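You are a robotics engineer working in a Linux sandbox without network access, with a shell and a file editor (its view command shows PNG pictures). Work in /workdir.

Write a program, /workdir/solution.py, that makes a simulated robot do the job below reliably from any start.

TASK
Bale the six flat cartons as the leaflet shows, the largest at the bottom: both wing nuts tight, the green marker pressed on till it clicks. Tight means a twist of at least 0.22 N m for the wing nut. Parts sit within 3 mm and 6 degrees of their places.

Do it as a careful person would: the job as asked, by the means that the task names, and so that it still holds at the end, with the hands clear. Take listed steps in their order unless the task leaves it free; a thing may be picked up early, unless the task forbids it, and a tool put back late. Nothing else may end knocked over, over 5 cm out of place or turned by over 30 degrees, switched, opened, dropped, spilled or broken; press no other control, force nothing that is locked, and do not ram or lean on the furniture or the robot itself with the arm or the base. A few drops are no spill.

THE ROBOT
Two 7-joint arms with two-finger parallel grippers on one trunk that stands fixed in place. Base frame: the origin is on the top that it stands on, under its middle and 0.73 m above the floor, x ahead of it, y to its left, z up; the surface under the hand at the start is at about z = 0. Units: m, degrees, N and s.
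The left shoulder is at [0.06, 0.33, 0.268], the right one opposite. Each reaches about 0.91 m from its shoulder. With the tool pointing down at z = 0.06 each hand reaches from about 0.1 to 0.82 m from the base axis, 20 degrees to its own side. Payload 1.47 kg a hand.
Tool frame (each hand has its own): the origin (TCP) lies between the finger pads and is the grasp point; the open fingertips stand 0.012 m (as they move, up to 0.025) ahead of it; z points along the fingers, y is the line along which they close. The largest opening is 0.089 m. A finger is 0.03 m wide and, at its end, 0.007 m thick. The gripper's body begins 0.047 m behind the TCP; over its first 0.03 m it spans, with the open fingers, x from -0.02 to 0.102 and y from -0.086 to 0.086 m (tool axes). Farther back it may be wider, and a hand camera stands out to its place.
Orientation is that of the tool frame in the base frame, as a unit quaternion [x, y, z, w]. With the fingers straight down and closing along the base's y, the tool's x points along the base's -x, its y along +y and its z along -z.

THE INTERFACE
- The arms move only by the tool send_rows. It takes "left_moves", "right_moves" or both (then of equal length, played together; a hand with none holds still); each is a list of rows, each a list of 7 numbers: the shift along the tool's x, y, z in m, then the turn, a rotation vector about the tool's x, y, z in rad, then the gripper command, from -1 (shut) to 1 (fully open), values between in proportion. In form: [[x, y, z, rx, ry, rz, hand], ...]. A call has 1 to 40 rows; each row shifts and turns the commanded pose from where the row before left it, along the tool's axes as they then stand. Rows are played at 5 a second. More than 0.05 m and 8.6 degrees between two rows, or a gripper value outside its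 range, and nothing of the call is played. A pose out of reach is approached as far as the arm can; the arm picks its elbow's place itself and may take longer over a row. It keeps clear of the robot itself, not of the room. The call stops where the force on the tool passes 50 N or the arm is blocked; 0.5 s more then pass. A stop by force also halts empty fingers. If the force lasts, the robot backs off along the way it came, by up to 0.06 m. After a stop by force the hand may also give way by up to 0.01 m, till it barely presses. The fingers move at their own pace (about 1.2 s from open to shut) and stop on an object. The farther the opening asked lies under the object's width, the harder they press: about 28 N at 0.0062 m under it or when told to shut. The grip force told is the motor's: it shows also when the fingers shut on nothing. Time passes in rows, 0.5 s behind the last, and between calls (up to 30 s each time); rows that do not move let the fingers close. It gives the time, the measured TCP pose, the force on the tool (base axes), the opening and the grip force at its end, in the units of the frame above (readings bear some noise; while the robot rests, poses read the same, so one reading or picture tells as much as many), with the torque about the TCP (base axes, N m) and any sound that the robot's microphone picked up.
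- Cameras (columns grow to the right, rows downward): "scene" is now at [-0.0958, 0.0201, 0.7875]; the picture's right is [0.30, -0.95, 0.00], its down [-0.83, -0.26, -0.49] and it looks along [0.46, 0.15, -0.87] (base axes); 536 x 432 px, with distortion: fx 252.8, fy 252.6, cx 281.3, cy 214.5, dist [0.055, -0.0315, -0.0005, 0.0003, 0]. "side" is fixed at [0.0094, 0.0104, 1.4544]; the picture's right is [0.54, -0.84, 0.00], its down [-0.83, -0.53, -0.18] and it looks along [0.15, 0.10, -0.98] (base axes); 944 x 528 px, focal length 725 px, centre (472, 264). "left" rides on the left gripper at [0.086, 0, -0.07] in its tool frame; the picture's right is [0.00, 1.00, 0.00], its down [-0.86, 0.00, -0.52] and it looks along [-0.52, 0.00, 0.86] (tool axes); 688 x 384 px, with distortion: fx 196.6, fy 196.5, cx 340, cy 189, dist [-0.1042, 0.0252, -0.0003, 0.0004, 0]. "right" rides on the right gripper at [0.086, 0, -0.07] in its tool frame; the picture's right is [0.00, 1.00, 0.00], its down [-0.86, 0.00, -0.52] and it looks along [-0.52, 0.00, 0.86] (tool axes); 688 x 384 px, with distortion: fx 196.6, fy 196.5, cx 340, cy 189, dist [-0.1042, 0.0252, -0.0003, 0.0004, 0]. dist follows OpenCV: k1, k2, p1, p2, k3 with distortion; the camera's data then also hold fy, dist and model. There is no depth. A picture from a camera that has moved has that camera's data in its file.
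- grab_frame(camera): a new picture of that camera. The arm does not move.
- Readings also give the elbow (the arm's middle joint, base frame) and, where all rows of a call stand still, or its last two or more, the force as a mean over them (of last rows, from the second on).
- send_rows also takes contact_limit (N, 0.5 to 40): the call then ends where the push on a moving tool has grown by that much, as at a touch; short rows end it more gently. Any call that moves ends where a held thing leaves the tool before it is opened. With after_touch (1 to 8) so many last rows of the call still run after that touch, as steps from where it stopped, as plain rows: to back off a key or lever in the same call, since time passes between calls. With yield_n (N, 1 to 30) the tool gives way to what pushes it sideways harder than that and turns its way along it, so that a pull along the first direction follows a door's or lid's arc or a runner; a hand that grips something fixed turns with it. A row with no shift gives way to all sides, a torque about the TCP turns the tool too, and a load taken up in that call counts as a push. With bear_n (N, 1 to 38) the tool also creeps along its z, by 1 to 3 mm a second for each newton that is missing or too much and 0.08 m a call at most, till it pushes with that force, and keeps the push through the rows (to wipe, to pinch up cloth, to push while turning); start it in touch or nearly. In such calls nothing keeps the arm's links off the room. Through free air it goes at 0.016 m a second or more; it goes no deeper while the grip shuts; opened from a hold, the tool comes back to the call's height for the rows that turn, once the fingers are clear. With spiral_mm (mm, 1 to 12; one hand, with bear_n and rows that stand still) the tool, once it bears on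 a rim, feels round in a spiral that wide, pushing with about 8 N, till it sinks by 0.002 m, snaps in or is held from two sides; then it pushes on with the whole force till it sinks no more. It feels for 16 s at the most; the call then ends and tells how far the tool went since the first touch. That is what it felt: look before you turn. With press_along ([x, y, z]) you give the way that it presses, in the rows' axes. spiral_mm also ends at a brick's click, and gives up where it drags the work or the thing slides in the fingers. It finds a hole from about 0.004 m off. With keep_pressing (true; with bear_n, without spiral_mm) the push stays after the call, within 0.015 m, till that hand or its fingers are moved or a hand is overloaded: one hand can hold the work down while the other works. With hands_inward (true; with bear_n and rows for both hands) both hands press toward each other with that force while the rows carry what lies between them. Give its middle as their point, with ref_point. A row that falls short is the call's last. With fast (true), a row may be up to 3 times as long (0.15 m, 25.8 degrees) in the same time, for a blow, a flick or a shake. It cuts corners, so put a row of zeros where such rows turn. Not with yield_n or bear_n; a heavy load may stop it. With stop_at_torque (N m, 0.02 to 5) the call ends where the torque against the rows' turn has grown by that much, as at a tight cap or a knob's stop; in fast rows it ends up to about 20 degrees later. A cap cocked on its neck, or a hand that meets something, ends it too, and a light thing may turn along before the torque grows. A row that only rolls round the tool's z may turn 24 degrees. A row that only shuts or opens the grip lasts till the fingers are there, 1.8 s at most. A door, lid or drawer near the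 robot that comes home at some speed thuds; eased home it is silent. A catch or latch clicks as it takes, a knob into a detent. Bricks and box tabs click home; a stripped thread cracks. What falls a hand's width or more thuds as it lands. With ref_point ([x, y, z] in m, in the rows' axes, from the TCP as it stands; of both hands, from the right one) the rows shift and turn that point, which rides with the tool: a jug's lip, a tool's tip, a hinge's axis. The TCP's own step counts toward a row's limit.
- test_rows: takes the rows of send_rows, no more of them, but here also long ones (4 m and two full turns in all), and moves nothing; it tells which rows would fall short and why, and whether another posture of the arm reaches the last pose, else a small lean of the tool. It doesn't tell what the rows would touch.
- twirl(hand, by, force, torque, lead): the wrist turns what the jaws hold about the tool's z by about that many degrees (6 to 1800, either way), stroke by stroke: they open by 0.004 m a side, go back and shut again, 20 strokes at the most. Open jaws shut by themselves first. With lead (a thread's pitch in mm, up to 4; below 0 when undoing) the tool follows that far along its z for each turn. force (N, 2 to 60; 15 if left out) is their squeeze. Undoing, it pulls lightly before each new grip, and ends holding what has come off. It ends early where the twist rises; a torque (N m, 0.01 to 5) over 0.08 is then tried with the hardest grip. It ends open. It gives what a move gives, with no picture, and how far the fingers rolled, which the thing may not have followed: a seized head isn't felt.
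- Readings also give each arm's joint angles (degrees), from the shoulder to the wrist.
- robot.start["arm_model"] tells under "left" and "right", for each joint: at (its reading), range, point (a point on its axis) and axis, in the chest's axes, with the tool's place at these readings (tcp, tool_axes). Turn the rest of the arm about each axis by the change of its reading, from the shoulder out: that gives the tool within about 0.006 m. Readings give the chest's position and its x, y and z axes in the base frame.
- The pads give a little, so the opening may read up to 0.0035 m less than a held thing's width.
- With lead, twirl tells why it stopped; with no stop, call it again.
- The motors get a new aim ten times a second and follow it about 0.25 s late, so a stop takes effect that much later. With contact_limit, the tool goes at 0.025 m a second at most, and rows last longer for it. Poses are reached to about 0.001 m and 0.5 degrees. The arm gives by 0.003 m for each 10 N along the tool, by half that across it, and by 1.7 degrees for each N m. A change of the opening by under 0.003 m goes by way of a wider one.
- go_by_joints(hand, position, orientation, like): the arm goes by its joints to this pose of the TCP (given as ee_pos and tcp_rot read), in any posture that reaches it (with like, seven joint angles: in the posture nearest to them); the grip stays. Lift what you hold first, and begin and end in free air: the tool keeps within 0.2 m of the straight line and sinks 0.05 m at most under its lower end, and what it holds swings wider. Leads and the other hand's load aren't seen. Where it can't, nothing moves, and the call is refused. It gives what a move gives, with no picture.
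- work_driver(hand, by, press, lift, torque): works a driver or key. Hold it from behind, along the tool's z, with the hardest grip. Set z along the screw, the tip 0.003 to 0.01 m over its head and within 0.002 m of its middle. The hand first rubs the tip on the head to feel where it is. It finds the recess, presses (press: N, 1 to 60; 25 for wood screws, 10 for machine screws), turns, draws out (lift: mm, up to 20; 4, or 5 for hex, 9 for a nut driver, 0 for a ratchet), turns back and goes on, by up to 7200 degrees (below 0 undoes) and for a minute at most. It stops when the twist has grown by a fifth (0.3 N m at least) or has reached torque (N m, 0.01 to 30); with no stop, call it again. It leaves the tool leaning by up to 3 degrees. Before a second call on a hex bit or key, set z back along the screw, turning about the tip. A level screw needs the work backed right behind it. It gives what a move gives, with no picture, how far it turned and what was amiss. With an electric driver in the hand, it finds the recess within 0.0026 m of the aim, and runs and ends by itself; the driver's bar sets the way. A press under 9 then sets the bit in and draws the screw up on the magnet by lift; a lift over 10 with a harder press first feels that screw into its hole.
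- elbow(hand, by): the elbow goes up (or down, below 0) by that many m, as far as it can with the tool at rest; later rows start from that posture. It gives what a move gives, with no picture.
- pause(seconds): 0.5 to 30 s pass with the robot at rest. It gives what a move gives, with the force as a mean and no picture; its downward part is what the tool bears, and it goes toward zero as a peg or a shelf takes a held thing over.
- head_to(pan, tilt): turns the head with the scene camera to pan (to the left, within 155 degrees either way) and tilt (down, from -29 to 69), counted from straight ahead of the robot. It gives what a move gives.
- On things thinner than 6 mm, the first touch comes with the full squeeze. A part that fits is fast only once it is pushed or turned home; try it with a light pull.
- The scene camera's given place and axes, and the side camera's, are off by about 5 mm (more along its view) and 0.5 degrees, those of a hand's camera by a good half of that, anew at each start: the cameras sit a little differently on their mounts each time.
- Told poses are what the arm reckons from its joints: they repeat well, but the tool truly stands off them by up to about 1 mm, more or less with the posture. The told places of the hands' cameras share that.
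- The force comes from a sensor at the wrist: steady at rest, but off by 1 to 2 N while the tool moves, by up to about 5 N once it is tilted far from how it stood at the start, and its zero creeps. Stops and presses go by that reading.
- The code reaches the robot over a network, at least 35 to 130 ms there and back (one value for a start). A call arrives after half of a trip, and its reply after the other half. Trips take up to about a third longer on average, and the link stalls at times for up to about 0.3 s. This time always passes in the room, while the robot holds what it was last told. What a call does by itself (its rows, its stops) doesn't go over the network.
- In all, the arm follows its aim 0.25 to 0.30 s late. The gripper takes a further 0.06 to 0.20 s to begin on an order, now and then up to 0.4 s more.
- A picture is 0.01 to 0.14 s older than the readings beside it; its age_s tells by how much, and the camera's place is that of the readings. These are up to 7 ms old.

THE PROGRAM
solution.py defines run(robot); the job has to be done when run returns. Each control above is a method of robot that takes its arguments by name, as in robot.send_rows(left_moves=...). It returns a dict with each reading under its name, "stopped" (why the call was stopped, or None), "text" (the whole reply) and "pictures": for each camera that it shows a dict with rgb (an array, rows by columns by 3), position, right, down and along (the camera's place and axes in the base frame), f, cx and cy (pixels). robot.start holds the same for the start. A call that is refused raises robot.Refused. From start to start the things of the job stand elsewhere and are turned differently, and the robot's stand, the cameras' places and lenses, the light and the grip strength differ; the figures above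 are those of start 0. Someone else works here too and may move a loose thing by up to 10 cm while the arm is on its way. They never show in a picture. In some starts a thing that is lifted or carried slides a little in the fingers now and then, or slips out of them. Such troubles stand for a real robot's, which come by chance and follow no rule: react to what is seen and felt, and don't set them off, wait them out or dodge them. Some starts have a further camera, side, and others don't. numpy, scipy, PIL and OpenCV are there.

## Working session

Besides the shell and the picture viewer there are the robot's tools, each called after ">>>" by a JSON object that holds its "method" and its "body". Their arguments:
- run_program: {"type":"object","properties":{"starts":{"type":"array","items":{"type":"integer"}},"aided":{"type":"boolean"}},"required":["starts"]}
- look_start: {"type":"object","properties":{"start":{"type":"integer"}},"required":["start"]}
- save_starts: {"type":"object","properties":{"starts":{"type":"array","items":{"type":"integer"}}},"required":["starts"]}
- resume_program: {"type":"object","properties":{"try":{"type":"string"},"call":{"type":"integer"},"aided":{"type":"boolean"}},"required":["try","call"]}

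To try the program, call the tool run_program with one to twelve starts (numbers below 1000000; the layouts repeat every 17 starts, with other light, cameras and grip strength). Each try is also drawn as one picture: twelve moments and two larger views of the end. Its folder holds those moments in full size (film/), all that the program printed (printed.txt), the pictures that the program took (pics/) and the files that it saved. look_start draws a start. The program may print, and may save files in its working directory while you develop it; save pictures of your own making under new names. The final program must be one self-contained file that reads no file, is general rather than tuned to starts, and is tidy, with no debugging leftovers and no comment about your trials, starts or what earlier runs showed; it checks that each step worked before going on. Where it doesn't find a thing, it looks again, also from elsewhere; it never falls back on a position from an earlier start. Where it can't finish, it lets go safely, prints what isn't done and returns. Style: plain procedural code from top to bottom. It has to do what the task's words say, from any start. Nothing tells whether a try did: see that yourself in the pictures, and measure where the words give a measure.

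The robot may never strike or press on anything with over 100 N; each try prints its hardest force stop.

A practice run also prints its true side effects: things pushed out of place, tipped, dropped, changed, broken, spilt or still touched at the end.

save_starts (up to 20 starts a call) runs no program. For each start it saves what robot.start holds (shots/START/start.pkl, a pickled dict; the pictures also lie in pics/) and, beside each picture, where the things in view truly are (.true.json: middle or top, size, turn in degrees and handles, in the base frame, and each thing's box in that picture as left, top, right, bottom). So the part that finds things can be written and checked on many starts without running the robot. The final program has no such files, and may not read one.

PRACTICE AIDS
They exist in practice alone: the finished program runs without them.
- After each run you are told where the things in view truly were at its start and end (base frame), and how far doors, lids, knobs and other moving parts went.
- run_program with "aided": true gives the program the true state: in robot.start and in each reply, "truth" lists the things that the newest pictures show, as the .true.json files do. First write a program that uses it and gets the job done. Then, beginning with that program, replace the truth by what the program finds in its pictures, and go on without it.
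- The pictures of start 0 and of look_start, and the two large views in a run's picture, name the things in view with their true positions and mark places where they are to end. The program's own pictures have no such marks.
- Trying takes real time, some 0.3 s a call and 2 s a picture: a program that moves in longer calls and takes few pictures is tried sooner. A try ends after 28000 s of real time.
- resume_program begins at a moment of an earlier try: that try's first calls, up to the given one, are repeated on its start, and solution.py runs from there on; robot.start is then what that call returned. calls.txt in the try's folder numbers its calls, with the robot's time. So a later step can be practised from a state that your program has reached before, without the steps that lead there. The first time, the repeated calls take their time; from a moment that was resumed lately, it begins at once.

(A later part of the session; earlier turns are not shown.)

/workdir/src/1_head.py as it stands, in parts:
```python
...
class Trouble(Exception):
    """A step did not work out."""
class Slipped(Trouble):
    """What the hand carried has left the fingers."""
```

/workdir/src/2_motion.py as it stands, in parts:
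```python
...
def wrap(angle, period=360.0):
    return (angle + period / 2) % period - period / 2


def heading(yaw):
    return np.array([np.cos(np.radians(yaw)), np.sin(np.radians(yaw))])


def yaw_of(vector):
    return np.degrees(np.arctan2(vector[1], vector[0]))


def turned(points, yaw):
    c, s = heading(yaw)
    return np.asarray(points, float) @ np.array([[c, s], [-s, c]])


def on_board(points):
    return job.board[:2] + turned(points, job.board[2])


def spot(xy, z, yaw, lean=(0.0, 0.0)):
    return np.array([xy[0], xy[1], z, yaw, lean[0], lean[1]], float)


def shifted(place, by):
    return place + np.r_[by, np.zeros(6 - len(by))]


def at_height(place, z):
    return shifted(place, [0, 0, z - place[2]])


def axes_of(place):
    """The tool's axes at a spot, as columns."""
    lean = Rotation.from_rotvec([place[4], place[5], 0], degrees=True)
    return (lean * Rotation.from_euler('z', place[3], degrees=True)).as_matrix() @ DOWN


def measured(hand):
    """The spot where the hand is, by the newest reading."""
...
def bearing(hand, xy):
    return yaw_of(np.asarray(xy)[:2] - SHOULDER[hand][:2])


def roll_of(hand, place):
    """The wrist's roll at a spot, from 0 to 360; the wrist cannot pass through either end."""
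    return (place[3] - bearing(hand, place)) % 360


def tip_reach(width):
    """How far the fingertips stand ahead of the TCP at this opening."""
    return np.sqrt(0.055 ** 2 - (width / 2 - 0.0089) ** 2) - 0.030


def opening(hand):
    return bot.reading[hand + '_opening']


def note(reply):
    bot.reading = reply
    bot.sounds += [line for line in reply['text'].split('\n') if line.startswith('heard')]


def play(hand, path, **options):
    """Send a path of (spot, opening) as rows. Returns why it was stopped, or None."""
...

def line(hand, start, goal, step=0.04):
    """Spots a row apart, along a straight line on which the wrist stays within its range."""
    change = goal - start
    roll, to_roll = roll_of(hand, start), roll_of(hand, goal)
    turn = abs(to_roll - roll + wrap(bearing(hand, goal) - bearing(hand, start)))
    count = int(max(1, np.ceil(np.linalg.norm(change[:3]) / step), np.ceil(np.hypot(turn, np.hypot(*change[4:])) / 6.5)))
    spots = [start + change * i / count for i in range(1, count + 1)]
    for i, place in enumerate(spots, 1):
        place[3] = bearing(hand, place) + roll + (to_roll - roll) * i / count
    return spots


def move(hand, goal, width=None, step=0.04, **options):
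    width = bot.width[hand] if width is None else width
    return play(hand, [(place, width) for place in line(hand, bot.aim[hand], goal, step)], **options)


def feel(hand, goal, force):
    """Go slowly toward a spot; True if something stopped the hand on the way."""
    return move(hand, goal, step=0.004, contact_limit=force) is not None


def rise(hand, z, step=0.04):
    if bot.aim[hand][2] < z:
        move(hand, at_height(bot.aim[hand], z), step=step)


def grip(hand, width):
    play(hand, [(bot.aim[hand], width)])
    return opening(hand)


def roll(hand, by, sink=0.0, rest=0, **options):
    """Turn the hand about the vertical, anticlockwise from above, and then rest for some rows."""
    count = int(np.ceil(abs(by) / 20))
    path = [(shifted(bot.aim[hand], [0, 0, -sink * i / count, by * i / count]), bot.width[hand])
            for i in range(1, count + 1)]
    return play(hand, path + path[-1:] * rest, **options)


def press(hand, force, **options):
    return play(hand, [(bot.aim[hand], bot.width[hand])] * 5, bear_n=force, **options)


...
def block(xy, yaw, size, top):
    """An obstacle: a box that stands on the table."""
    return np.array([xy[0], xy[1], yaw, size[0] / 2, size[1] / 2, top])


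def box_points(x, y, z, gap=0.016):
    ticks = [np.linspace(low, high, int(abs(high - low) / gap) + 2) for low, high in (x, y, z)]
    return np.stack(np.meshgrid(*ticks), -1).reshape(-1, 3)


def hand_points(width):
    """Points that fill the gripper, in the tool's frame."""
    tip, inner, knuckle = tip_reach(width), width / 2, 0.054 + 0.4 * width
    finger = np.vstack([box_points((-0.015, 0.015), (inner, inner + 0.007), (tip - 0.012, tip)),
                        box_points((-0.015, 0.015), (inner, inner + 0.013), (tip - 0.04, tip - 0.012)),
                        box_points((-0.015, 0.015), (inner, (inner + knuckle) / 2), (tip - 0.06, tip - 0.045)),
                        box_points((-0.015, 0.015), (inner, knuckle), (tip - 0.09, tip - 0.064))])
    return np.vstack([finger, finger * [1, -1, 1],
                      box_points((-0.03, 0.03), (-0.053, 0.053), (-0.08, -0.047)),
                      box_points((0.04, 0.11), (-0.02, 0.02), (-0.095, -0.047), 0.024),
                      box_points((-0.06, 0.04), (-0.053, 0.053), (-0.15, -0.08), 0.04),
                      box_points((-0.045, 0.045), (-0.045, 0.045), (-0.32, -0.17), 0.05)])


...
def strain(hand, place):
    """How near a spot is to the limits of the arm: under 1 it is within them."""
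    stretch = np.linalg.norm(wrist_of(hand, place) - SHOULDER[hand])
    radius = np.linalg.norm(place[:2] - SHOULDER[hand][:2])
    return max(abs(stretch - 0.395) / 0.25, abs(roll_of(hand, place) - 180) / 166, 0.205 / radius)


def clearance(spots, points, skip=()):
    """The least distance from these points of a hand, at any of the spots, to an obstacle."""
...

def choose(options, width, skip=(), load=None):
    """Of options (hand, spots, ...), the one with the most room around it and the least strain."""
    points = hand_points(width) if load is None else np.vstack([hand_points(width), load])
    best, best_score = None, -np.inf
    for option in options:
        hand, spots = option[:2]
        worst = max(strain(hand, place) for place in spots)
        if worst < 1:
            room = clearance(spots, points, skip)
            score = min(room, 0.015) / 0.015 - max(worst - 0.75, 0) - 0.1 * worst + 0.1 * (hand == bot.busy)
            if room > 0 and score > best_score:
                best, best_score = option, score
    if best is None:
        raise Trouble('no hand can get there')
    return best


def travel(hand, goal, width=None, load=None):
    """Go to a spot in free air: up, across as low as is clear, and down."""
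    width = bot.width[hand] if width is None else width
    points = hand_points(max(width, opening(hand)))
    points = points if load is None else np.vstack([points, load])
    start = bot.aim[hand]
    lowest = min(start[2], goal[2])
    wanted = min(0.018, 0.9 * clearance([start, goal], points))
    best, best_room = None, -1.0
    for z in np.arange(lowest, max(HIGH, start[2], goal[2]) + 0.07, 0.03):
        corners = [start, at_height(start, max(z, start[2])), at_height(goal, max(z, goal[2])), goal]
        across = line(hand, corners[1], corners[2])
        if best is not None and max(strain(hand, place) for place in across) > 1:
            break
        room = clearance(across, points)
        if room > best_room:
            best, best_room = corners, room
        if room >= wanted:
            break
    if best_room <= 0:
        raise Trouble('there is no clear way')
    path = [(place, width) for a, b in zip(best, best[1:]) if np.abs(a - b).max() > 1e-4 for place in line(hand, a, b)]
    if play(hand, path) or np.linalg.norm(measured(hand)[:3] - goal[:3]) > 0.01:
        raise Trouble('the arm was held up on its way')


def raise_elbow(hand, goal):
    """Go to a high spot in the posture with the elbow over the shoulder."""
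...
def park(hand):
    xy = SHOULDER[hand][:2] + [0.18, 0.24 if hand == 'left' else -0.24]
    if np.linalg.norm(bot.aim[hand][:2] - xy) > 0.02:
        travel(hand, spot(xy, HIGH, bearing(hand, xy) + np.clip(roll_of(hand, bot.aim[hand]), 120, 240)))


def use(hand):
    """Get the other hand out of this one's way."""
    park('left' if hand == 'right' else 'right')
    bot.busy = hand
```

```bash
cd /workdir; cat > src/3_vision.py <<'EOF'
# ---------------------------------------------------------------- pictures

def look(hand):
    """A picture from a hand at rest."""
    note(bot.robot.pause(seconds=0.5))
    return SimpleNamespace(hand=hand, place=measured(hand), **bot.robot.grab_frame(camera=hand)['pictures'][hand])


def camera_of(view):
    """The camera's place and axes, corrected for the way it sits on its mount."""
    axes = np.array([view.right, view.down, view.along], float).T
    mount = bot.mount[view.hand]
    return view.position + axes @ mount[:3] - bot.offset[view.hand], axes @ Rotation.from_rotvec(mount[3:]).as_matrix()


def distort(view, x, y):
    k1, k2, p1, p2, k3 = getattr(view, 'dist', np.zeros(5))
    r2 = x * x + y * y
    gain = 1 + r2 * (k1 + r2 * (k2 + r2 * k3))
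    return x * gain + 2 * p1 * x * y + p2 * (r2 + 2 * x * x), y * gain + p1 * (r2 + 2 * y * y) + 2 * p2 * x * y


def project(view, points):
    """The pixels (column, row) at which points show."""
    origin, axes = camera_of(view)
    local = (np.asarray(points, float) - origin) @ axes
    depth = np.maximum(local[..., 2], 1e-3)
    x, y = distort(view, np.clip(local[..., 0] / depth, -2.5, 2.5), np.clip(local[..., 1] / depth, -2.5, 2.5))
    return np.stack([view.f * x + view.cx, getattr(view, 'fy', view.f) * y + view.cy], -1)


def at_level(xy, z):
    xy = np.asarray(xy, float)
    return np.concatenate([xy, np.broadcast_to(z, xy.shape[:-1])[..., None]], -1)


EOF
cat > src/4_steps.py <<'EOF'
# ---------------------------------------------------------------- getting to know the table

def remember(kind, places):
    """Note where the loose things of a kind lie; they are obstacles too."""
    size, top = {'post': ((0.014, 0.014), POST_TOP), 'bar': (BAR_SIZE, BAR_THICK), 'nut': ((WING_SPAN, 0.016), NUT_TOP),
                 'marker': ((0.026, 0.026), MARKER_TOP),
                 **{name: ((long, CARTON_THICK), RACK_FLOOR + short) for name, (short, long) in CARTONS.items()}}[kind]
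    job.loose[kind] = list(places)
    job.blocks[kind] = [block(place, place[2], size, top) for place in places]


def fix_board(board):
    job.board = np.asarray(board, float)
    job.blocks['board'] = [block(board, board[2], BOARD_SIZE, BOARD_TOP)]
    job.blocks['studs'] = [block(xy, 0, (0.008, 0.008), STUD_TOP) for xy in on_board(STUDS)]


def within_reach(hand, xy, low=0.25, high=0.62):
    away = np.asarray(xy)[:2] - SHOULDER[hand][:2]
    return SHOULDER[hand][:2] + away * np.clip(np.linalg.norm(away), low, high) / np.linalg.norm(away)


def survey():
    """Look the table over from high up."""
    views = []
    for hand, yaw, stations in (('left', 90, (0.44, 0.22)), ('right', -90, (-0.27, -0.07, 0.13))):
        use(hand)
        for y in stations:
            travel(hand, spot((0.35, y), HIGH, yaw), OPEN)
            views.append(look(hand))
    return views


def calibrate(hand):
    """Learn from the board how this hand's camera is mounted and how its readings stand off."""
    use(hand)
    _, (touch,) = choose([(hand, [spot(xy, BOARD_TOP + tip_reach(0), bearing(hand, xy) + 180)])
                          for xy in on_board([[0, 0], [0, -0.04], [0, 0.04]])], 0, skip=('board',))
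    travel(hand, shifted(touch, [0, 0, 0.012]), 0)
    if not feel(hand, shifted(touch, [0, 0, -0.012]), 3):
        raise Trouble('the board is not where it was seen')
    bot.offset[hand] = np.array([0, 0, measured(hand)[2] - touch[2]])
    bot.aim[hand] = measured(hand)
    views = []
    for wrist, aside in ((45, (0, 0.04)), (135, (-0.04, 0)), (225, (0, -0.04)), (315, (0.02, 0))):
        xy = within_reach(hand, job.board[:2] + aside, high=0.66)
        travel(hand, spot(xy, 0.17, bearing(hand, xy) + wrist), OPEN)
        views.append(look(hand))
    fit_mount(hand, views)


# ---------------------------------------------------------------- taking and fitting parts

def grasps(kind, place):
    """The ways to take a thing, as (spot, opening)."""
    both_ways = (place[2], place[2] + 180)
    if kind == 'post':
        return [(spot(place, 0.060, yaw), 0.032) for yaw in range(0, 360, 15)]
    if kind == 'marker':
        return [(spot(place, 0.029, yaw), 0.046) for yaw in range(0, 360, 15)]
    if kind == 'nut':
        return [(spot(place, 0.028, yaw), 0.036) for yaw in both_ways]
    if kind == 'bar':
        return [(spot(place[:2] - off * heading(yaw), 0.028, yaw), width)
                for yaw in both_ways for off in (0.02, 0.032) for width in (0.05, 0.041)]
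    return [(spot(place, RACK_FLOOR + CARTONS[kind][0] - 0.001, yaw), 0.028) for yaw in both_ways]


def load_of(kind):
    """Points that fill a carried thing, in the tool's frame."""
    if kind in CARTONS:
        short, long = CARTONS[kind]
        return box_points((-long / 2, long / 2), (0, 0), (0, short + 0.003), 0.025)
    return {'post': box_points((-0.008, 0.008), (-0.008, 0.008), (0, 0.06)),
            'bar': box_points((-0.17, 0.115), (-0.016, 0.016), (0.02, 0.03)),
            'nut': box_points((-0.023, 0.023), (0, 0), (0.01, 0.03)),
            'marker': box_points((-0.014, 0.014), (-0.014, 0.014), (0.02, 0.03))}[kind]


def holds(hand, kind):
    width = {'post': 2 * POST_RADIUS, 'bar': BAR_SIZE[1], 'nut': 2 * HUB_RADIUS, 'marker': 2 * MARKER_RADIUS}
    return -0.004 < opening(hand) - width.get(kind, CARTON_THICK) < 0.003


def take(kind, goals):
    """Pick up a thing with a hand that also reaches one of the goals. Returns the hand and the grasp's height."""
    hands = [hand for hand in HANDS if any(strain(hand, goal) < 1 for goal in goals)]
    for attempt in range(8):
        if not job.loose[kind]:
            search(kind)
        place, others = job.loose[kind][0], job.loose[kind][1:]
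        remember(kind, others)
        try:
            hand, (grasp, hover), width = choose([(hand, [grasp, shifted(grasp, [0, 0, 0.07])], width)
                                                  for hand in hands for grasp, width in grasps(kind, place)])
        finally:
            remember(kind, [place] + others)
        use(hand)
        travel(hand, hover, width)
        seen = locate(kind, look(hand), place)
        remember(kind, others if seen is None else [seen] + others)
        if seen is None or np.linalg.norm(seen[:2] - place[:2]) > 0.004 or abs(seen[2] - place[2]) > 4:
            continue
        grasp = spot(seen[:2] + turned(grasp[:2] - place[:2], seen[2] - place[2]), grasp[2], grasp[3] + seen[2] - place[2])
        move(hand, shifted(grasp, [0, 0, 0.045]))
        if not feel(hand, grasp, 5):
            height = measured(hand)[2]
            grip(hand, 0)
            if holds(hand, kind):
                remember(kind, others)
                return hand, height
        grip(hand, width)
        rise(hand, hover[2])
    raise Trouble(f'the {kind} could not be picked up')


NUDGES = np.array([[0, 0], [0, 0], [1.3, 0], [-1.3, 0], [0, 1.2], [0, -1.2], [2.6, 0], [-2.6, 0], [1.3, 1.3], [-1.3, -1.3],
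                   [1.3, -1.3], [-1.3, 1.3], [4, 0], [-4, 0], [0, 2.4], [0, -2.4], [2.6, 1.3], [-2.6, -1.3], [2.6, -1.3],
                   [-2.6, 1.3]]) / 1000


def fit(hand, kind, target, yaws, drop, rim, seat):
    """Carry the held part over its target and lower it past the rim to the seat.

    drop is how far the part's underside is below the TCP.
    """
    load = load_of(kind)
    _, (over,) = choose([(hand, [spot(target, rim + drop + 0.025, yaw)], opening(hand)) for yaw in yaws], load=load)[:2]
    travel(hand, over, load=load)
    middle = held(kind, look(hand), drop)
    for count, nudge in enumerate(NUDGES):
        if not holds(hand, kind):
            raise Slipped('it is no longer in the fingers')
        goal = spot(target + turned(nudge - middle, over[3]), rim + drop, over[3])
        move(hand, shifted(goal, [0, 0, 0.008]))
        feel(hand, at_height(goal, seat + drop - 0.006), 4)
        if measured(hand)[2] > goal[2] - (rim - seat) / 2 and kind in ('nut', 'marker'):
            press(hand, 8, spiral_mm=4)
        if measured(hand)[2] < goal[2] - (rim - seat) / 2:
            return
        if count == 0:
            drop = max(drop, measured(hand)[2] - rim)
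            middle = held(kind, look(hand), drop)
        rise(hand, rim + drop + 0.008)
    raise Trouble(f'the {kind} does not go on')


def let_go(hand, width):
    grip(hand, width)
    rise(hand, bot.aim[hand][2] + 0.05)


EVERY_WAY = range(0, 360, 15)


def set_post(hole):
    hand, height = take('post', [spot(hole, 0.11, yaw) for yaw in EVERY_WAY])
    drop = height - POST_FOOT
    rise(hand, height + 0.04, step=0.015)
    fit(hand, 'post', hole, EVERY_WAY, drop, BOARD_TOP, POST_FOOT)
    feel(hand, at_height(bot.aim[hand], POST_FOOT + drop - 0.004), 8)
    let_go(hand, 0.032)
    job.blocks.setdefault('posts', []).append(block(hole, 0, (0.014, 0.014), POST_TOP))


def laying_spot(kind, level, yaw, slope, pitch, width, bite, ahead):
    """The hand's spot when a carton stands on its near edge and its far edge lies on the lower finger."""
    short = CARTONS[kind][0]
    out = np.r_[heading(job.board[2]), 0]
    up = np.array([0, 0, 1.0])
    (cos_s, sin_s), (cos_p, sin_p) = heading(slope), heading(pitch)
    edge = np.r_[job.board[:2], level] + out * (ahead - short / 2) + short * (out * cos_s + up * sin_s)
    tcp = edge + (up * cos_p - out * sin_p) * width / 2 + (out * cos_p + up * sin_p) * (tip_reach(width) - bite)
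    return spot(tcp, tcp[2], yaw, (90 - pitch) * heading(job.board[2] + 90))


def lay_carton(kind, level):
    """Stand a carton on the pile by its near edge and lower its far edge on the opening fingers."""
    short, long = CARTONS[kind]
    ahead = 0.005 if kind == 'large' else 0.012
    stands = [laying_spot(kind, level, job.board[2] + side, 50, 50, CARTON_THICK, 0.026, ahead) for side in (90, -90)]
    hand, height = take(kind, stands)
    stand = min(stands, key=lambda place: strain(hand, place))
    rise(hand, height + 0.06, step=0.02)
    travel(hand, shifted(stand, [*0.02 * heading(job.board[2]), 0.11]), load=load_of(kind))
    if not holds(hand, kind):
        raise Slipped('it is no longer in the fingers')
    for aside in (0, 0.005, -0.005, 0.01, -0.01):
        shift = aside * heading(job.board[2] + 90)
        move(hand, shifted(stand, [*(shift + 0.008 * heading(job.board[2])), 0.06]))
        feel(hand, shifted(stand, [*shift, 0.0005]), 4)
        if measured(hand)[2] < stand[2] + 0.012:
            break
    else:
        raise Trouble('the carton does not go down between the studs')
    last_slope, path = np.degrees(np.arcsin(0.021 / short)), []
    for share in np.arange(1, 17) / 16:
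        width = CARTON_THICK + (0.085 - CARTON_THICK) * min(1, 1.15 * share)
        place = laying_spot(kind, level, stand[3], 50 + (last_slope - 50) * share, 50 + 13 * share ** 1.5, width,
                            0.026 - 0.006 * share, ahead - 0.005 * share)
        path.append((shifted(place, shift), width))
    play(hand, path)
    move(hand, shifted(bot.aim[hand], -0.035 * axes_of(bot.aim[hand])[:, 2]), step=0.005)
    rise(hand, 0.15)


def push_edge(kind, level, side):
    """Push a carton's edge in to its line with the shut fingers; side is the edge's outward normal on the board."""
    side = np.array(side, float)
    line_at = side * (np.array(CARTONS[kind]) / 2 + 0.0065)
    z, options = level + 0.002 + tip_reach(0), []
    for along in ((0.0,) if side[0] else (0.045, -0.045)):
        inner = line_at + [along, 0]
        for yaw in job.board[2] + yaw_of(side) + np.array([90, -90]):
            options += [(hand, [spot(on_board(inner + 0.02 * side), z, yaw), spot(on_board(inner), z, yaw)], 0) for hand in HANDS]
    hand, (outer, inner) = choose(options, skip=('board', 'pile'))[:2]
    use(hand)
    travel(hand, shifted(outer, [0, 0, 0.014]), 0)
    if not feel(hand, outer, 3):
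        feel(hand, inner, 5)
        move(hand, shifted(bot.aim[hand], 0.2 * (outer - inner)[:2]))
    rise(hand, z + 0.03)


def view_of_pile():
    hand = bot.busy
    xy = within_reach(hand, job.board, high=0.68)
    _, (over,) = choose([(hand, [spot(xy, 0.21, job.board[2] + side)], OPEN) for side in (90, -90)])[:2]
    travel(hand, over, OPEN)
    return look(hand)


def square_carton(kind, level):
    for attempt in range(5):
        out = overhang(kind, level, view_of_pile())
        sides = [side for side in out if out[side] > (0.0012 if attempt == 0 else 0.0018)]
        if not sides:
            job.blocks['pile'] = [block(job.board, job.board[2], CARTONS['large'], level + CARTON_THICK)]
            return
        for side in sides:
            push_edge(kind, level, side)
    raise Trouble(f'a {kind} carton does not lie in the middle')


def set_bar():
    yaws = job.board[2] + np.array([90, -90])
    hand, drop = take('bar', [spot(job.board, 0.15, yaw) for yaw in yaws])
    rise(hand, drop + 0.03, step=0.01)
    fit(hand, 'bar', job.board[:2], yaws, drop, STUD_TOP, STACK_TOP)
    feel(hand, at_height(bot.aim[hand], STACK_TOP + drop - 0.004), 8)
    let_go(hand, 0.05)
    job.blocks['bale'] = [block(job.board, job.board[2] + 90, BAR_SIZE, BAR_TOP)]


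def twist(hand):
    return bot.reading[hand + '_moment'][2]


def screw(hand, start, to_tight):
    """Turn a nut down by half turns, from the spot where its wings lie between the fingers.

    It stops just short of the bar, or goes on till it is tight. Returns the spot to go on from.
    """
    lowest = BAR_TOP + 0.028
    for stroke in range(30):
        if not to_tight and start[2] < lowest + 0.002:
            return start
        move(hand, start, 0.062)
        slack = twist(hand)
        grip(hand, 0)
        if not holds(hand, 'nut'):
            raise Trouble('the wing nut is not between the fingers')
        if roll(hand, -180, PITCH / 2, stop_at_torque=0.25):
            while roll_of(hand, bot.aim[hand]) > 20 and twist(hand) - slack < TIGHT:
                roll(hand, -5, rest=4)
            if twist(hand) - slack >= TIGHT:
                grip(hand, 0.062)
                return None
        grip(hand, 0.062)
        start = spot(start, max(start[2] - PITCH / 2, lowest), bot.aim[hand][3] + 180)
    raise Trouble('a wing nut does not get tight')


def start_nut(stud):
    """Put a nut on a stud and catch its thread. Returns the hand and the spot to go on from."""
    hand, drop = take('nut', [spot(stud, 0.15, yaw) for yaw in EVERY_WAY])
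    rise(hand, drop + 0.03, step=0.015)
    fit(hand, 'nut', stud, [bearing(hand, stud) + 290], drop, STUD_TOP, BAR_TOP + 0.008)
    start = spot(stud, BAR_TOP + 0.008 + 0.028, bot.aim[hand][3])
    for stroke in range(2):
        grip(hand, 0.062)
        move(hand, start)
        grip(hand, 0)
        roll(hand, -180, bear_n=4)
    grip(hand, 0.062)
    return hand, shifted(start, [0, 0, -PITCH])


def set_marker():
    hand, drop = take('marker', [spot(job.board, 0.15, yaw) for yaw in EVERY_WAY])
    rise(hand, drop + 0.03, step=0.015)
    bot.sounds.clear()
    fit(hand, 'marker', job.board[:2], EVERY_WAY, drop, STACK_TOP + PIN_TOP, BAR_TOP)
    for force in (8, 12, 16):
        if not bot.sounds:
            press(hand, force)
    let_go(hand, 0.046)
    if not bot.sounds:
        raise Trouble('the marker did not click')


def again(step, *arguments):
    """Do a step, and do it anew if the part slips away."""
    for attempt in range(4):
        try:
            return step(*arguments)
        except Slipped as slip:
            rise(bot.busy, 0.2)
            take_stock(survey())
    raise Trouble('the part keeps slipping out of the fingers')


def bale():
    for hand in HANDS:
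        xy = SHOULDER[hand][:2] + [0.18, 0.24 if hand == 'left' else -0.24]
        raise_elbow(hand, spot(xy, HIGH, bearing(hand, xy) + 180))
    take_stock(survey())
    for hand in HANDS:
        calibrate(hand)
    for hole in on_board(HOLES):
        again(set_post, hole)
    for count, kind in enumerate(['large', 'large', 'medium', 'medium', 'small', 'small']):
        again(lay_carton, kind, BOARD_TOP + count * CARTON_THICK)
        square_carton(kind, BOARD_TOP + count * CARTON_THICK)
    again(set_bar)
    first, second = on_board(STUDS)
    first_hand, resume = again(start_nut, first)
    resume = screw(first_hand, resume, False)
    rise(first_hand, 0.16)
    hand, start = again(start_nut, second)
    screw(hand, start, True)
    rise(hand, 0.16)
    if resume is not None:
        use(first_hand)
        travel(first_hand, at_height(resume, 0.15), 0.062)
        screw(first_hand, resume, True)
        rise(first_hand, 0.16)
    again(set_marker)


def run(robot):
    bot.robot, bot.reading = robot, robot.start
    for hand in HANDS:
        bot.offset[hand], bot.mount[hand] = np.zeros(3), np.zeros(6)
        bot.aim[hand], bot.width[hand] = measured(hand), opening(hand)
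    job.blocks['robot'] = [block(SHOULDER[hand], 0, (0.12, 0.12), 0.3) for hand in HANDS] + [block((0.0, 0.0), 0, (0.16, 0.09), 0.12)]
    try:
        bale()
    except (Trouble, robot.Refused) as trouble:
        print('Not finished:', trouble)
        raise
    for hand in HANDS:
        park(hand)
EOF
python - <<'EOF'
s=open('/workdir/src/2_motion.py').read()
old=s[s.index('def choose('):s.index('def travel(')]
new='''def choose(options, skip=(), load=None):
    """Of options (hand, spots, opening), the one with the most room around it and the least strain."""
    best, best_score = None, -np.inf
    for hand, spots, width in options:
        worst = max(strain(hand, place) for place in spots)
        if worst < 1:
            room = clearance(spots, hand_points(width, load), skip)
            score = min(room, 0.015) / 0.015 - max(worst - 0.75, 0) - 0.1 * worst + 0.1 * (hand == bot.busy)
            if room > 0 and score > best_score:
                best, best_score = (hand, spots, width), score
    if best is None:
        raise Trouble('no hand can get there')
    return best


'''
s=s.replace(old,new)
s=s.replace('def hand_points(width):\n    """Points that fill the gripper, in the tool\'s frame."""','def hand_points(width, load=None):\n    """Points that fill the gripper and its load, in the tool\'s frame."""')
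s=s.replace('np.vstack([finger, finger * [1, -1, 1],','np.vstack([finger, finger * [1, -1, 1], np.zeros((0, 3)) if load is None else load,')
s=s.replace('''    points = hand_points(max(width, opening(hand)))
    points = points if load is None else np.vstack([points, load])
''','''    points = hand_points(max(width, opening(hand)), load)
''')
open('/workdir/src/2_motion.py','w').write(s)
s=open('/workdir/src/4_steps.py').read()
s=s.replace('''    _, (touch,) = choose([(hand, [spot(xy, BOARD_TOP + tip_reach(0), bearing(hand, xy) + 180)])
                          for xy in on_board([[0, 0], [0, -0.04], [0, 0.04]])], 0, skip=('board',))''','''    _, (touch,), _ = choose([(hand, [spot(xy, BOARD_TOP + tip_reach(0), bearing(hand, xy) + 180)], 0)
                             for xy in on_board([[0, 0], [0, -0.04], [0, 0.04]])], skip=('board',))''')
open('/workdir/src/4_steps.py','w').write(s)
EOF
cat > dev/wrap.py <<'EOF'


# ================= DEV WRAPPER (not part of the final program) =================
import pickle, functools, traceback, time, os
np.set_printoptions(precision=4, suppress=True, linewidth=220)
DEV = SimpleNamespace(log=open('log.txt', 'w'), truth=[], n=0, tag='x', calls=0, stack=[], events=[])
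def L(*a):
    print(f"{DEV.calls:4d} {bot.reading['clock'] if bot.reading else 0:7.1f}", '  ' * len(DEV.stack), *a, file=DEV.log, flush=True)
NAMES = {'post': 'guide post', 'bar': 'press bar', 'nut': 'wing nut', 'marker': 'bale marker', 'large': 'large flat', 'medium': 'medium flat', 'small': 'small flat', 'leaflet': 'leaflet'}
def T(kind, truth=None):
    return [t for t in (DEV.truth if truth is None else truth) if NAMES[kind] in t['name']]
def nearest(kind, p):
    ts = T(kind)
    return min(ts, key=lambda t: np.linalg.norm(np.array(t['centre'][:len(p)]) - p)) if ts else None
def brief(t):
    return t and (t['centre'], t['yaw'], t['tilt'])
class Spy:
    def __init__(self, robot): self.r = robot; self.Refused = robot.Refused; self.start = robot.start
    def __getattr__(self, name):
        def call(**kw):
            r = getattr(self.r, name)(**kw); DEV.calls += 1
            t = r.get('truth')
            if t is not None: DEV.truth = t['things'] if isinstance(t, dict) else t
            if name in ('send_rows', 'go_by_joints'):
                h = kw.get('hand') or ('left' if 'left_moves' in kw else 'right')
                opt = {k: v for k, v in kw.items() if not k.endswith('moves') and name == 'send_rows'}
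                heard = [l for l in r['text'].split('\n') if l.startswith('heard')]
                L('.', h[0], len(kw.get(h + '_moves', [])), opt or '', r[h + '_ee_pos'], 'w', r[h + '_opening'], 'F', r[h + '_contact_force'], 'Mz', r[h + '_moment'][2], 'J', np.round(r[h + '_joint angles']).astype(int).tolist(), (r['stopped'] or '')[:75].replace('stopped in ', '').replace('the force on the tool changed', 'TOUCH'), heard or '')
                if heard or (r['stopped'] and not any(k in r['stopped'] for k in ('changed by', 'torque grew', 'it sank'))):
                    DEV.events.append((DEV.calls, '/'.join(DEV.stack[1:3]), (r['stopped'] or '').split(':')[1][:30] if r['stopped'] else '', *heard))
            return r
        return call
def traced(name, show=True):
    f = globals()[name]
    @functools.wraps(f)
    def g(*a, **k):
        args = ' '.join(str(x) for x in a if isinstance(x, (str, float, int, tuple)) or (isinstance(x, np.ndarray) and x.size < 7))
        L('>', name, args); DEV.stack.append(name + ':' + ''.join(x for x in a if isinstance(x, str)))
        try:
            r = f(*a, **k)
        except Exception as e:
            DEV.stack.pop(); L('!', name, repr(e)); raise
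        DEV.stack.pop()
        if show and r is not None: L('<', name, r)
        return r
    globals()[name] = g
_look = look
def look(hand):
    v = _look(hand); DEV.n += 1
    tag = DEV.stack[-1].replace(':', '_') if DEV.stack else 'x'
    d = dict(vars(v)); d.update(truth=DEV.truth, mount=bot.mount[hand].copy(), offset=bot.offset[hand].copy(), board=job.board, opening=opening(hand), stack=list(DEV.stack), call=DEV.calls)
    d['rgb'] = cv2.imencode('.png', v.rgb)[1]
    os.makedirs('v', exist_ok=True); pickle.dump(d, open(f'v/{DEV.n:03d}_{tag}.pkl', 'wb')); v.truth = DEV.truth
    L('look', DEV.n, tag)
    return v
#STUBS
for _n in ('calibrate', 'set_post', 'lay_carton', 'square_carton', 'push_edge', 'set_bar', 'start_nut', 'screw', 'set_marker', 'take', 'fit', 'locate', 'held', 'overhang', 'search', 'bale'):
    if _n in globals(): traced(_n)
traced('survey', False)
_run = run
def run(robot):
    try:
        _run(Spy(robot))
    except Exception as e:
        print(traceback.format_exc(), file=DEV.log, flush=True); print('EXC', repr(e)[:200], DEV.calls)
    print('events', DEV.events)
EOF
cat > dev/stubs.py <<'EOF'
def tplace(t): return np.array([*t['centre'][:2], t['yaw']])
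def is_loose(kind, t):
    if job.board is None: return True
    q = np.abs(turned(np.array(t['centre'][:2]) - job.board[:2], -job.board[2]))
    return not (q[0] < 0.12 and q[1] < 0.145)
def take_stock(views):
    truth = {(t['name'], tuple(t['centre'])): t for v in views for t in v.truth}.values()
    if job.board is None:
        fix_board([*(np.mean([t['centre'][:2] for t in T('post', truth)], 0) + [0.07, 0.285]), 0])
        job.blocks['holder'] = [block(job.board[:2] - [0.07, 0.285], 0, (0.09, 0.09), 0.022)]
        t = T('leaflet', truth)[0]; out = heading(t['yaw'] + 90)
        job.blocks['leaflet'] = [block(np.array(t['centre'][:2]) + out * (k * 0.17 / 6 / 2 - 0.012), t['yaw'] + 90, (0.217 - k * 0.17 / 6, 0.42), 0.265 * (k + 1) / 6) for k in range(6)]
        job.blocks['wall'] = [block((0.83, 0), 0, (0.2, 3), 1.0)]
    for kind in ('post', 'bar', 'nut', 'marker', *CARTONS):
        remember(kind, sorted([tplace(t) * [1, 1, kind not in ('post', 'marker')] for t in T(kind, truth) if is_loose(kind, t)], key=lambda p: p[1]))
        L('stock', kind, [brief(t) for t in T(kind, truth)])
def search(kind):
    take_stock(survey())
    if not job.loose[kind]: raise Trouble('no ' + kind)
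def fit_mount(hand, views):
    L('offset', bot.offset[hand])
def locate(kind, view, place):
    t = nearest(kind, place[:2]); L('truth', brief(t))
    if t is None or np.linalg.norm(tplace(t)[:2] - place[:2]) > 0.12 or not is_loose(kind, t): return None
    if np.linalg.norm(tplace(t)[:2] - place[:2]) > 0.004: DEV.events.append((DEV.calls, kind, 'moved', (tplace(t) - place).round(3).tolist()))
    if t['tilt'] > 20 and kind not in CARTONS or t['tilt'] < 70 and kind in CARTONS: raise Trouble(kind + ' lies wrong ' + str(brief(t)))
    return np.array([*t['centre'][:2], 0 if kind in ('post', 'marker') else place[2] + wrap(t['yaw'] - place[2], 180)])
def held(kind, view, drop):
    t = nearest(kind, view.place[:3]); rel = np.r_[turned(np.array(t['centre'][:2]) - view.place[:2], -view.place[3]), t['centre'][2] - view.place[2]]
    L('truth held', brief(t), rel, round(wrap(t['yaw'] - view.place[3], 180), 1))
    return rel[:2]
def overhang(kind, level, view):
    t = nearest(kind, np.r_[job.board[:2], level + 0.0035]); L('truth', brief(t)); d = np.array(t['centre'][:2]) - job.board[:2]
    if t['tilt'] > 5 or abs(t['centre'][2] - level - 0.0035) > 0.004: raise Trouble('carton lies wrong ' + str(brief(t)))
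    e = abs(np.radians(wrap(t['yaw'] - 90, 180))) * 0.03
    return {(0, 1): d[1], (0, -1): -d[1], (1, 0): d[0] + e * (d[0] > 0), (-1, 0): -d[0] + e * (d[0] <= 0)}
EOF
cat > dev/build.sh <<'EOF'
#!/bin/bash
# build.sh [final|dev|stub] [extra.py]
cd /workdir; cat src/*.py > solution.py
[ "$1" = final ] && exit
python - "$@" <<'PY'
import sys
w=open('dev/wrap.py').read()
if sys.argv[1]=='stub': w=w.replace('#STUBS',open('dev/stubs.py').read())
if len(sys.argv)>2: w+=open(sys.argv[2]).read()
open('solution.py','a').write(w)
PY
python -c "import ast;ast.parse(open('solution.py').read())"
EOF
chmod +x dev/build.sh; dev/build.sh stub
```

```text
(no output)
```

>>> {"method": "run_program", "body": {"starts": [1], "aided": true}}

```text
start 1: the program ran to its end; ended at 59 s after 33 calls; force stops 0; side effects: none; picture: runs/022_start1/film.png
truly, at the start (base frame, m): guide post middle [0.221, -0.161, 0.043], turned 90.0 degrees; guide post middle [0.269, -0.161, 0.043], turned 90.0 degrees; guide post middle [0.221, -0.209, 0.043], turned 90.0 degrees; guide post middle [0.269, -0.209, 0.043], turned 90.0 degrees; large flat carton middle [0.315, 0.472, 0.098], turned 0.0 degrees; large flat carton middle [0.315, 0.404, 0.098], turned 0.0 degrees; medium flat carton middle [0.315, 0.442, 0.086], turned 0.0 degrees; medium flat carton middle [0.315, 0.34, 0.086], turned 0.0 degrees; small flat carton middle [0.315, 0.374, 0.073], turned 0.0 degrees; small flat carton middle [0.315, 0.306, 0.073], turned 0.0 degrees; press bar middle [0.34, -0.099, 0.014], turned -7.0 degrees; wing nut middle [0.209, -0.278, 0.012], turned 68.0 degrees; wing nut middle [0.296, -0.263, 0.012], turned 113.0 degrees; bale marker middle [0.462, -0.188, 0.009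], turned 140.0 degrees; leaflet middle [0.563, 0.194, 0.133], turned -89.0 degrees
truly, at the end (base frame, m): guide post middle [0.221, -0.161, 0.043], turned 90.0 degrees; guide post middle [0.269, -0.161, 0.043], turned 90.0 degrees; guide post middle [0.221, -0.209, 0.043], turned 90.0 degrees; guide post middle [0.269, -0.209, 0.043], turned 90.0 degrees; large flat carton middle [0.315, 0.472, 0.098], turned 0.0 degrees; large flat carton middle [0.315, 0.404, 0.098], turned 0.0 degrees; medium flat carton middle [0.315, 0.442, 0.086], turned 0.0 degrees; medium flat carton middle [0.315, 0.34, 0.086], turned 0.0 degrees; small flat carton middle [0.315, 0.374, 0.073], turned 0.0 degrees; small flat carton middle [0.315, 0.306, 0.073], turned 0.0 degrees; press bar middle [0.34, -0.099, 0.014], turned -7.0 degrees; wing nut middle [0.209, -0.278, 0.012], turned 68.0 degrees; wing nut middle [0.296, -0.263, 0.012], turned 113.0 degrees; bale marker middle [0.462, -0.188, 0.009], turned 140.0 degrees; leaflet middle [0.563, 0.194, 0.133], turned -89.0 degrees
truly, parts that move: green return box left back ear turns from 90 (shut) to 0 (open) degrees: 0 at the start, 0 to 0 on the way, 0 at the end; green return box left lid wing turns from 90 (shut) to 0 (open) degrees: 0 at the start, 0 to 0 on the way, 0 at the end; green return box lid flap turns from 90 (shut) to 0 (open) degrees: -0 at the start, -0 to -0 on the way, -0 at the end; green return box lid turns from 90 (shut) to 0 (open) degrees: -0 at the start, -0 to -0 on the way, -0 at the end
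Not finished: row 19 steps farther than a row can; nothing moved
EXC Refused('row 19 steps farther than a row can; nothing moved') 32
events []
```

```bash
cd /workdir; python - <<'EOF'
s=open('/workdir/src/2_motion.py').read()
old=s[s.index('def line('):s.index('def move(')]
new='''def line(hand, start, goal, step=0.04):
    """Spots a row apart, along a straight line on which the wrist stays within its range."""
    count = max(1, int(np.ceil(np.linalg.norm(goal[:3] - start[:3]) / step)))
    while True:
        spots = np.linspace(start, goal, count + 1)
        rolls = np.linspace(roll_of(hand, start), roll_of(hand, goal), count + 1)
        spots[:, 3] = rolls + [bearing(hand, place) for place in spots]
        if np.linalg.norm(wrap(np.diff(spots[:, 3:], axis=0)), axis=1).max() < 8:
            return list(spots[1:])
        count += 1


'''
open('/workdir/src/2_motion.py','w').write(s.replace(old,new))
EOF
dev/build.sh stub; cut -c1-200 runs/022_start1/log.txt | tail -42
```

```text
  32    58.7      offset [0.     0.     0.0002]
  32    58.7    > calibrate left
  32    58.7    ! calibrate Refused('row 19 steps farther than a row can; nothing moved')
  32    58.7  ! bale Refused('row 19 steps farther than a row can; nothing moved')
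Traceback (most recent call last):
  File "solution.py", line 802, in run
    _run(Spy(robot))
    ~~~~^^^^^^^^^^^^
  File "solution.py", line 698, in run
    bale()
    ~~~~^^
  File "solution.py", line 743, in g
    r = f(*a, **k)
  File "solution.py", line 669, in bale
    calibrate(hand)
    ~~~~~~~~~^^^^^^
  File "solution.py", line 743, in g
    r = f(*a, **k)
  File "solution.py", line 376, in calibrate
    use(hand)
    ~~~^^^^^^
  File "solution.py", line 301, in use
    park('left' if hand == 'right' else 'right')
    ~~~~^^^^^^^^^^^^^^^^^^^^^^^^^^^^^^^^^^^^^^^^
  File "solution.py", line 296, in park
    travel(hand, spot(xy, HIGH, bearing(hand, xy) + np.clip(roll_of(hand, bot.aim[hand]), 120, 240)))
    ~~~~~~^^^^^^^^^^^^^^^^^^^^^^^^^^^^^^^^^^^^^^^^^^^^^^^^^^^^^^^^^^^^^^^^^^^^^^^^^^^^^^^^^^^^^^^^^^^
  File "solution.py", line 280, in travel
    if play(hand, path) or np.linalg.norm(measured(hand)[:3] - goal[:3]) > 0.01:
       ~~~~^^^^^^^^^^^^
  File "solution.py", line 132, in play
    note(bot.robot.send_rows(**{hand + '_moves': rows}, **options))
         ~~~~~~~~~~~~~~~~~~~^^^^^^^^^^^^^^^^^^^^^^^^^^^^^^^^^^^^^^
  File "solution.py", line 724, in call
    r = getattr(self.r, name)(**kw); DEV.calls += 1
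Refused: row 19 steps farther than a row can; nothing moved
```

>>> {"method": "run_program", "body": {"starts": [1], "aided": true}}

```text
start 1: the program ran to its end; ended at 348 s after 209 calls; force stops 0; side effects: none; picture: runs/023_start1/film.png
truly, at the start (base frame, m): guide post middle [0.221, -0.161, 0.043], turned 90.0 degrees; guide post middle [0.269, -0.161, 0.043], turned 90.0 degrees; guide post middle [0.221, -0.209, 0.043], turned 90.0 degrees; guide post middle [0.269, -0.209, 0.043], turned 90.0 degrees; large flat carton middle [0.315, 0.472, 0.098], turned 0.0 degrees; large flat carton middle [0.315, 0.404, 0.098], turned 0.0 degrees; medium flat carton middle [0.315, 0.442, 0.086], turned 0.0 degrees; medium flat carton middle [0.315, 0.34, 0.086], turned 0.0 degrees; small flat carton middle [0.315, 0.374, 0.073], turned 0.0 degrees; small flat carton middle [0.315, 0.306, 0.073], turned 0.0 degrees; press bar middle [0.34, -0.099, 0.014], turned -7.0 degrees; wing nut middle [0.209, -0.278, 0.012], turned 68.0 degrees; wing nut middle [0.296, -0.263, 0.012], turned 113.0 degrees; bale marker middle [0.462, -0.188, 0.009], turned 140.0 degrees; leaflet middle [0.563, 0.194, 0.133], turned -89.0 degrees
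truly, at the end (base frame, m): guide post middle [0.214, 0.161, 0.043], turned -56.0 degrees; guide post middle [0.214, 0.04, 0.043], turned 45.0 degrees; guide post middle [0.417, 0.16, 0.043], turned 30.0 degrees; guide post middle [0.417, 0.04, 0.043], turned 105.0 degrees; large flat carton middle [0.315, 0.099, 0.031], turned -90.0 degrees; large flat carton middle [0.314, 0.1, 0.024], turned -90.0 degrees; medium flat carton middle [0.303, 0.1, 0.044], turned -90.0 degrees; medium flat carton middle [0.315, 0.101, 0.038], turned -90.0 degrees; small flat carton middle [0.315, 0.374, 0.073], turned 0.0 degrees; small flat carton middle [0.315, 0.306, 0.073], turned 0.0 degrees; press bar middle [0.34, -0.099, 0.014], turned -7.0 degrees; wing nut middle [0.209, -0.278, 0.012], turned 68.0 degrees; wing nut middle [0.296, -0.263, 0.012], turned 113.0 degrees; bale marker middle [0.462, -0.188, 0.009], turned 140.0 degrees; leaflet middle [0.563, 0.194, 0.133], turned -89.0 degrees; green return box left back ear middle [0.22, -0.594, 0.002], turned to 0.0 degrees (shut 90.0, open 0.0)
truly, parts that move: green return box left back ear turns from 90 (shut) to 0 (open) degrees: 0 at the start, 0 to 0 on the way, 0 at the end; green return box left lid wing turns from 90 (shut) to 0 (open) degrees: 0 at the start, 0 to 0 on the way, 0 at the end; green return box lid flap turns from 90 (shut) to 0 (open) degrees: -0 at the start, -0 to -0 on the way, -0 at the end; green return box lid turns from 90 (shut) to 0 (open) degrees: -0 at the start, -0 to -0 on the way, -0 at the end
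Not finished: carton lies wrong ([0.315, 0.101, 0.038], -90.0, 0)
EXC Trouble('carton lies wrong ([0.315, 0.101, 0.038], -90.0, 0)') 209
events []
```

```bash
cd /workdir; grep -v ' \. ' runs/023_start1/log.txt | grep -E "truth|offset|push" | cut -c1-150 | head -60; grep -A22 "> set_post" runs/023_start1/log.txt | head -28 | cut -c1-190
```

```text
  32    55.4      offset [0.     0.     0.0001]
  47    86.1      offset [0.     0.     0.0005]
  50    92.1          truth ([0.221, -0.209, 0.043], 90.0, 0)
  57   104.2          truth held ([0.416, 0.159, 0.085], 30.0, 0) [-0.0012  0.0002 -0.0165] -44.9
  65   115.5          truth ([0.269, -0.209, 0.043], 90.0, 0)
  72   126.6          truth held ([0.416, 0.04, 0.084], 105.0, 0) [ 0.0003  0.0012 -0.0177] 30.3
  76   130.1          truth held ([0.417, 0.039, 0.059], 105.0, 0) [-0.0004  0.0007 -0.0178] 29.8
  94   151.6          truth ([0.221, -0.161, 0.043], 90.0, 0)
 101   164.7          truth held ([0.211, 0.161, 0.084], -60.0, 0) [-0.0013  0.0012 -0.0179] -60.1
 109   175.0          truth ([0.269, -0.161, 0.043], 90.0, 0)
 116   184.9          truth held ([0.213, 0.04, 0.083], 47.0, 0) [ 0.0012  0.0009 -0.0188] 32.1
 124   198.0          truth ([0.315, 0.404, 0.098], 0.0, 92)
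 137   224.7        truth ([0.312, 0.1, 0.024], -90.0, 0)
 137   224.7      > push_edge large 0.02 (-1, 0)
 145   234.3        truth ([0.314, 0.1, 0.024], -90.0, 0)
 148   238.9          truth ([0.315, 0.472, 0.098], 0.0, 92)
 161   265.9        truth ([0.311, 0.099, 0.031], -90.0, 0)
 161   265.9      > push_edge large 0.0269 (-1, 0)
 169   275.4        truth ([0.315, 0.099, 0.031], -90.0, 0)
 172   279.9          truth ([0.315, 0.34, 0.086], 0.0, 90)
 185   306.1        truth ([0.309, 0.101, 0.038], -90.0, 0)
 185   306.1      > push_edge medium 0.0338 (-1, 0)
 193   316.3        truth ([0.316, 0.101, 0.038], -90.0, 0)
 196   320.9          truth ([0.315, 0.442, 0.086], 0.0, 90)
 209   348.1        truth ([0.315, 0.101, 0.038], -90.0, 0)
  47    86.1    > set_post [0.417 0.16 ]
  47    86.1      > take post
  48    86.1        . l 20  [0.2206, -0.209, 0.13] w 0.032 F [0.0, 0.3, -0.1] Mz 0.0 J [-52, -49, 108, 100, 50, 70, -2]  
  50    92.1        look 14 take_post
  50    92.1        > locate post [ 0.221 -0.209  0.   ]
  50    92.1          truth ([0.221, -0.209, 0.043], 90.0, 0)
  50    92.1        < locate [ 0.221 -0.209  0.   ]
  51    92.1        . l 1  [0.2211, -0.209, 0.1058] w 0.032 F [-0.3, 0.0, -0.1] Mz -0.01 J [-53, -51, 110, 101, 52, 68, -3]  
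  52    93.1        . l 12 {'contact_limit': 5} [0.22, -0.2094, 0.0605] w 0.032 F [-0.1, 0.0, 0.3] Mz 0.0 J [-57, -50, 120, 102, 50, 59, -2]  
  53    96.1        . l 1  [0.22, -0.2095, 0.0606] w 0.016 F [-0.3, -0.2, 0.5] Mz 0.0 J [-57, -50, 120, 102, 50, 59, -2]  
  53    97.6      < take ('left', np.float64(0.059975132427291224))
  54    97.6      . l 3  [0.2205, -0.2087, 0.1009] w 0.016 F [-0.2, 0.4, -0.3] Mz -0.01 J [-56, -46, 116, 101, 47, 64, -1]  
  54    98.9      > fit left post [0.417 0.16 ] 0.05697513242729122 0.02 0.003
  55    98.9        . l 17  [0.4163, 0.1605, 0.1017] w 0.016 F [-0.1, 0.4, -0.6] Mz 0.0 J [-26, -4, 52, 143, 5, 40, -83]  
  57   104.2        look 15 fit_leftpost
  57   104.2        > held post 0.05697513242729122
  57   104.2          truth held ([0.416, 0.159, 0.085], 30.0, 0) [-0.0012  0.0002 -0.0165] -44.9
  57   104.2        < held [-0.0012  0.0002]
  58   104.2        . l 1  [0.4169, 0.1613, 0.0856] w 0.016 F [-0.2, 0.2, -0.4] Mz -0.01 J [-26, 0, 52, 143, 0, 37, -80]  
  59   105.2        . l 8 {'contact_limit': 4} [0.4174, 0.1608, 0.0593] w 0.016 F [-0.2, 0.1, 0.8] Mz 0.0 J [-30, 7, 54, 144, -11, 32, -71] row 8 (left hand): TOUCH by as much as w 
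  60   107.5      . l 1 {'contact_limit': 8} [0.4176, 0.1607, 0.0593] w 0.016 F [-0.7, 0.3, 1.0] Mz -0.01 J [-30, 7, 54, 144, -11, 32, -71] row 1 (left hand): TOUCH by as much as w 
  61   108.7      . l 1  [0.4176, 0.1607, 0.0592] w 0.0317 F [-0.1, 0.1, 0.1] Mz 0.0 J [-30, 7, 54, 144, -11, 32, -71]  
  62   110.0      . l 2  [0.4177, 0.1606, 0.1098] w 0.0317 F [0.2, 0.3, 0.2] Mz -0.01 J [-31, -6, 56, 142, 7, 41, -85]  
  62   111.1    > set_post [0.417 0.04 ]
  62   111.1      > take post
  63   111.1        . l 12  [0.2695, -0.2088, 0.1303] w 0.0317 F [0.1, 0.0, 0.3] Mz -0.01 J [27, 38, 52, 97, -33, 62, -30]  
  65   115.5        look 16 take_post
  65   115.5        > locate post [ 0.269 -0.209  0.   ]
```

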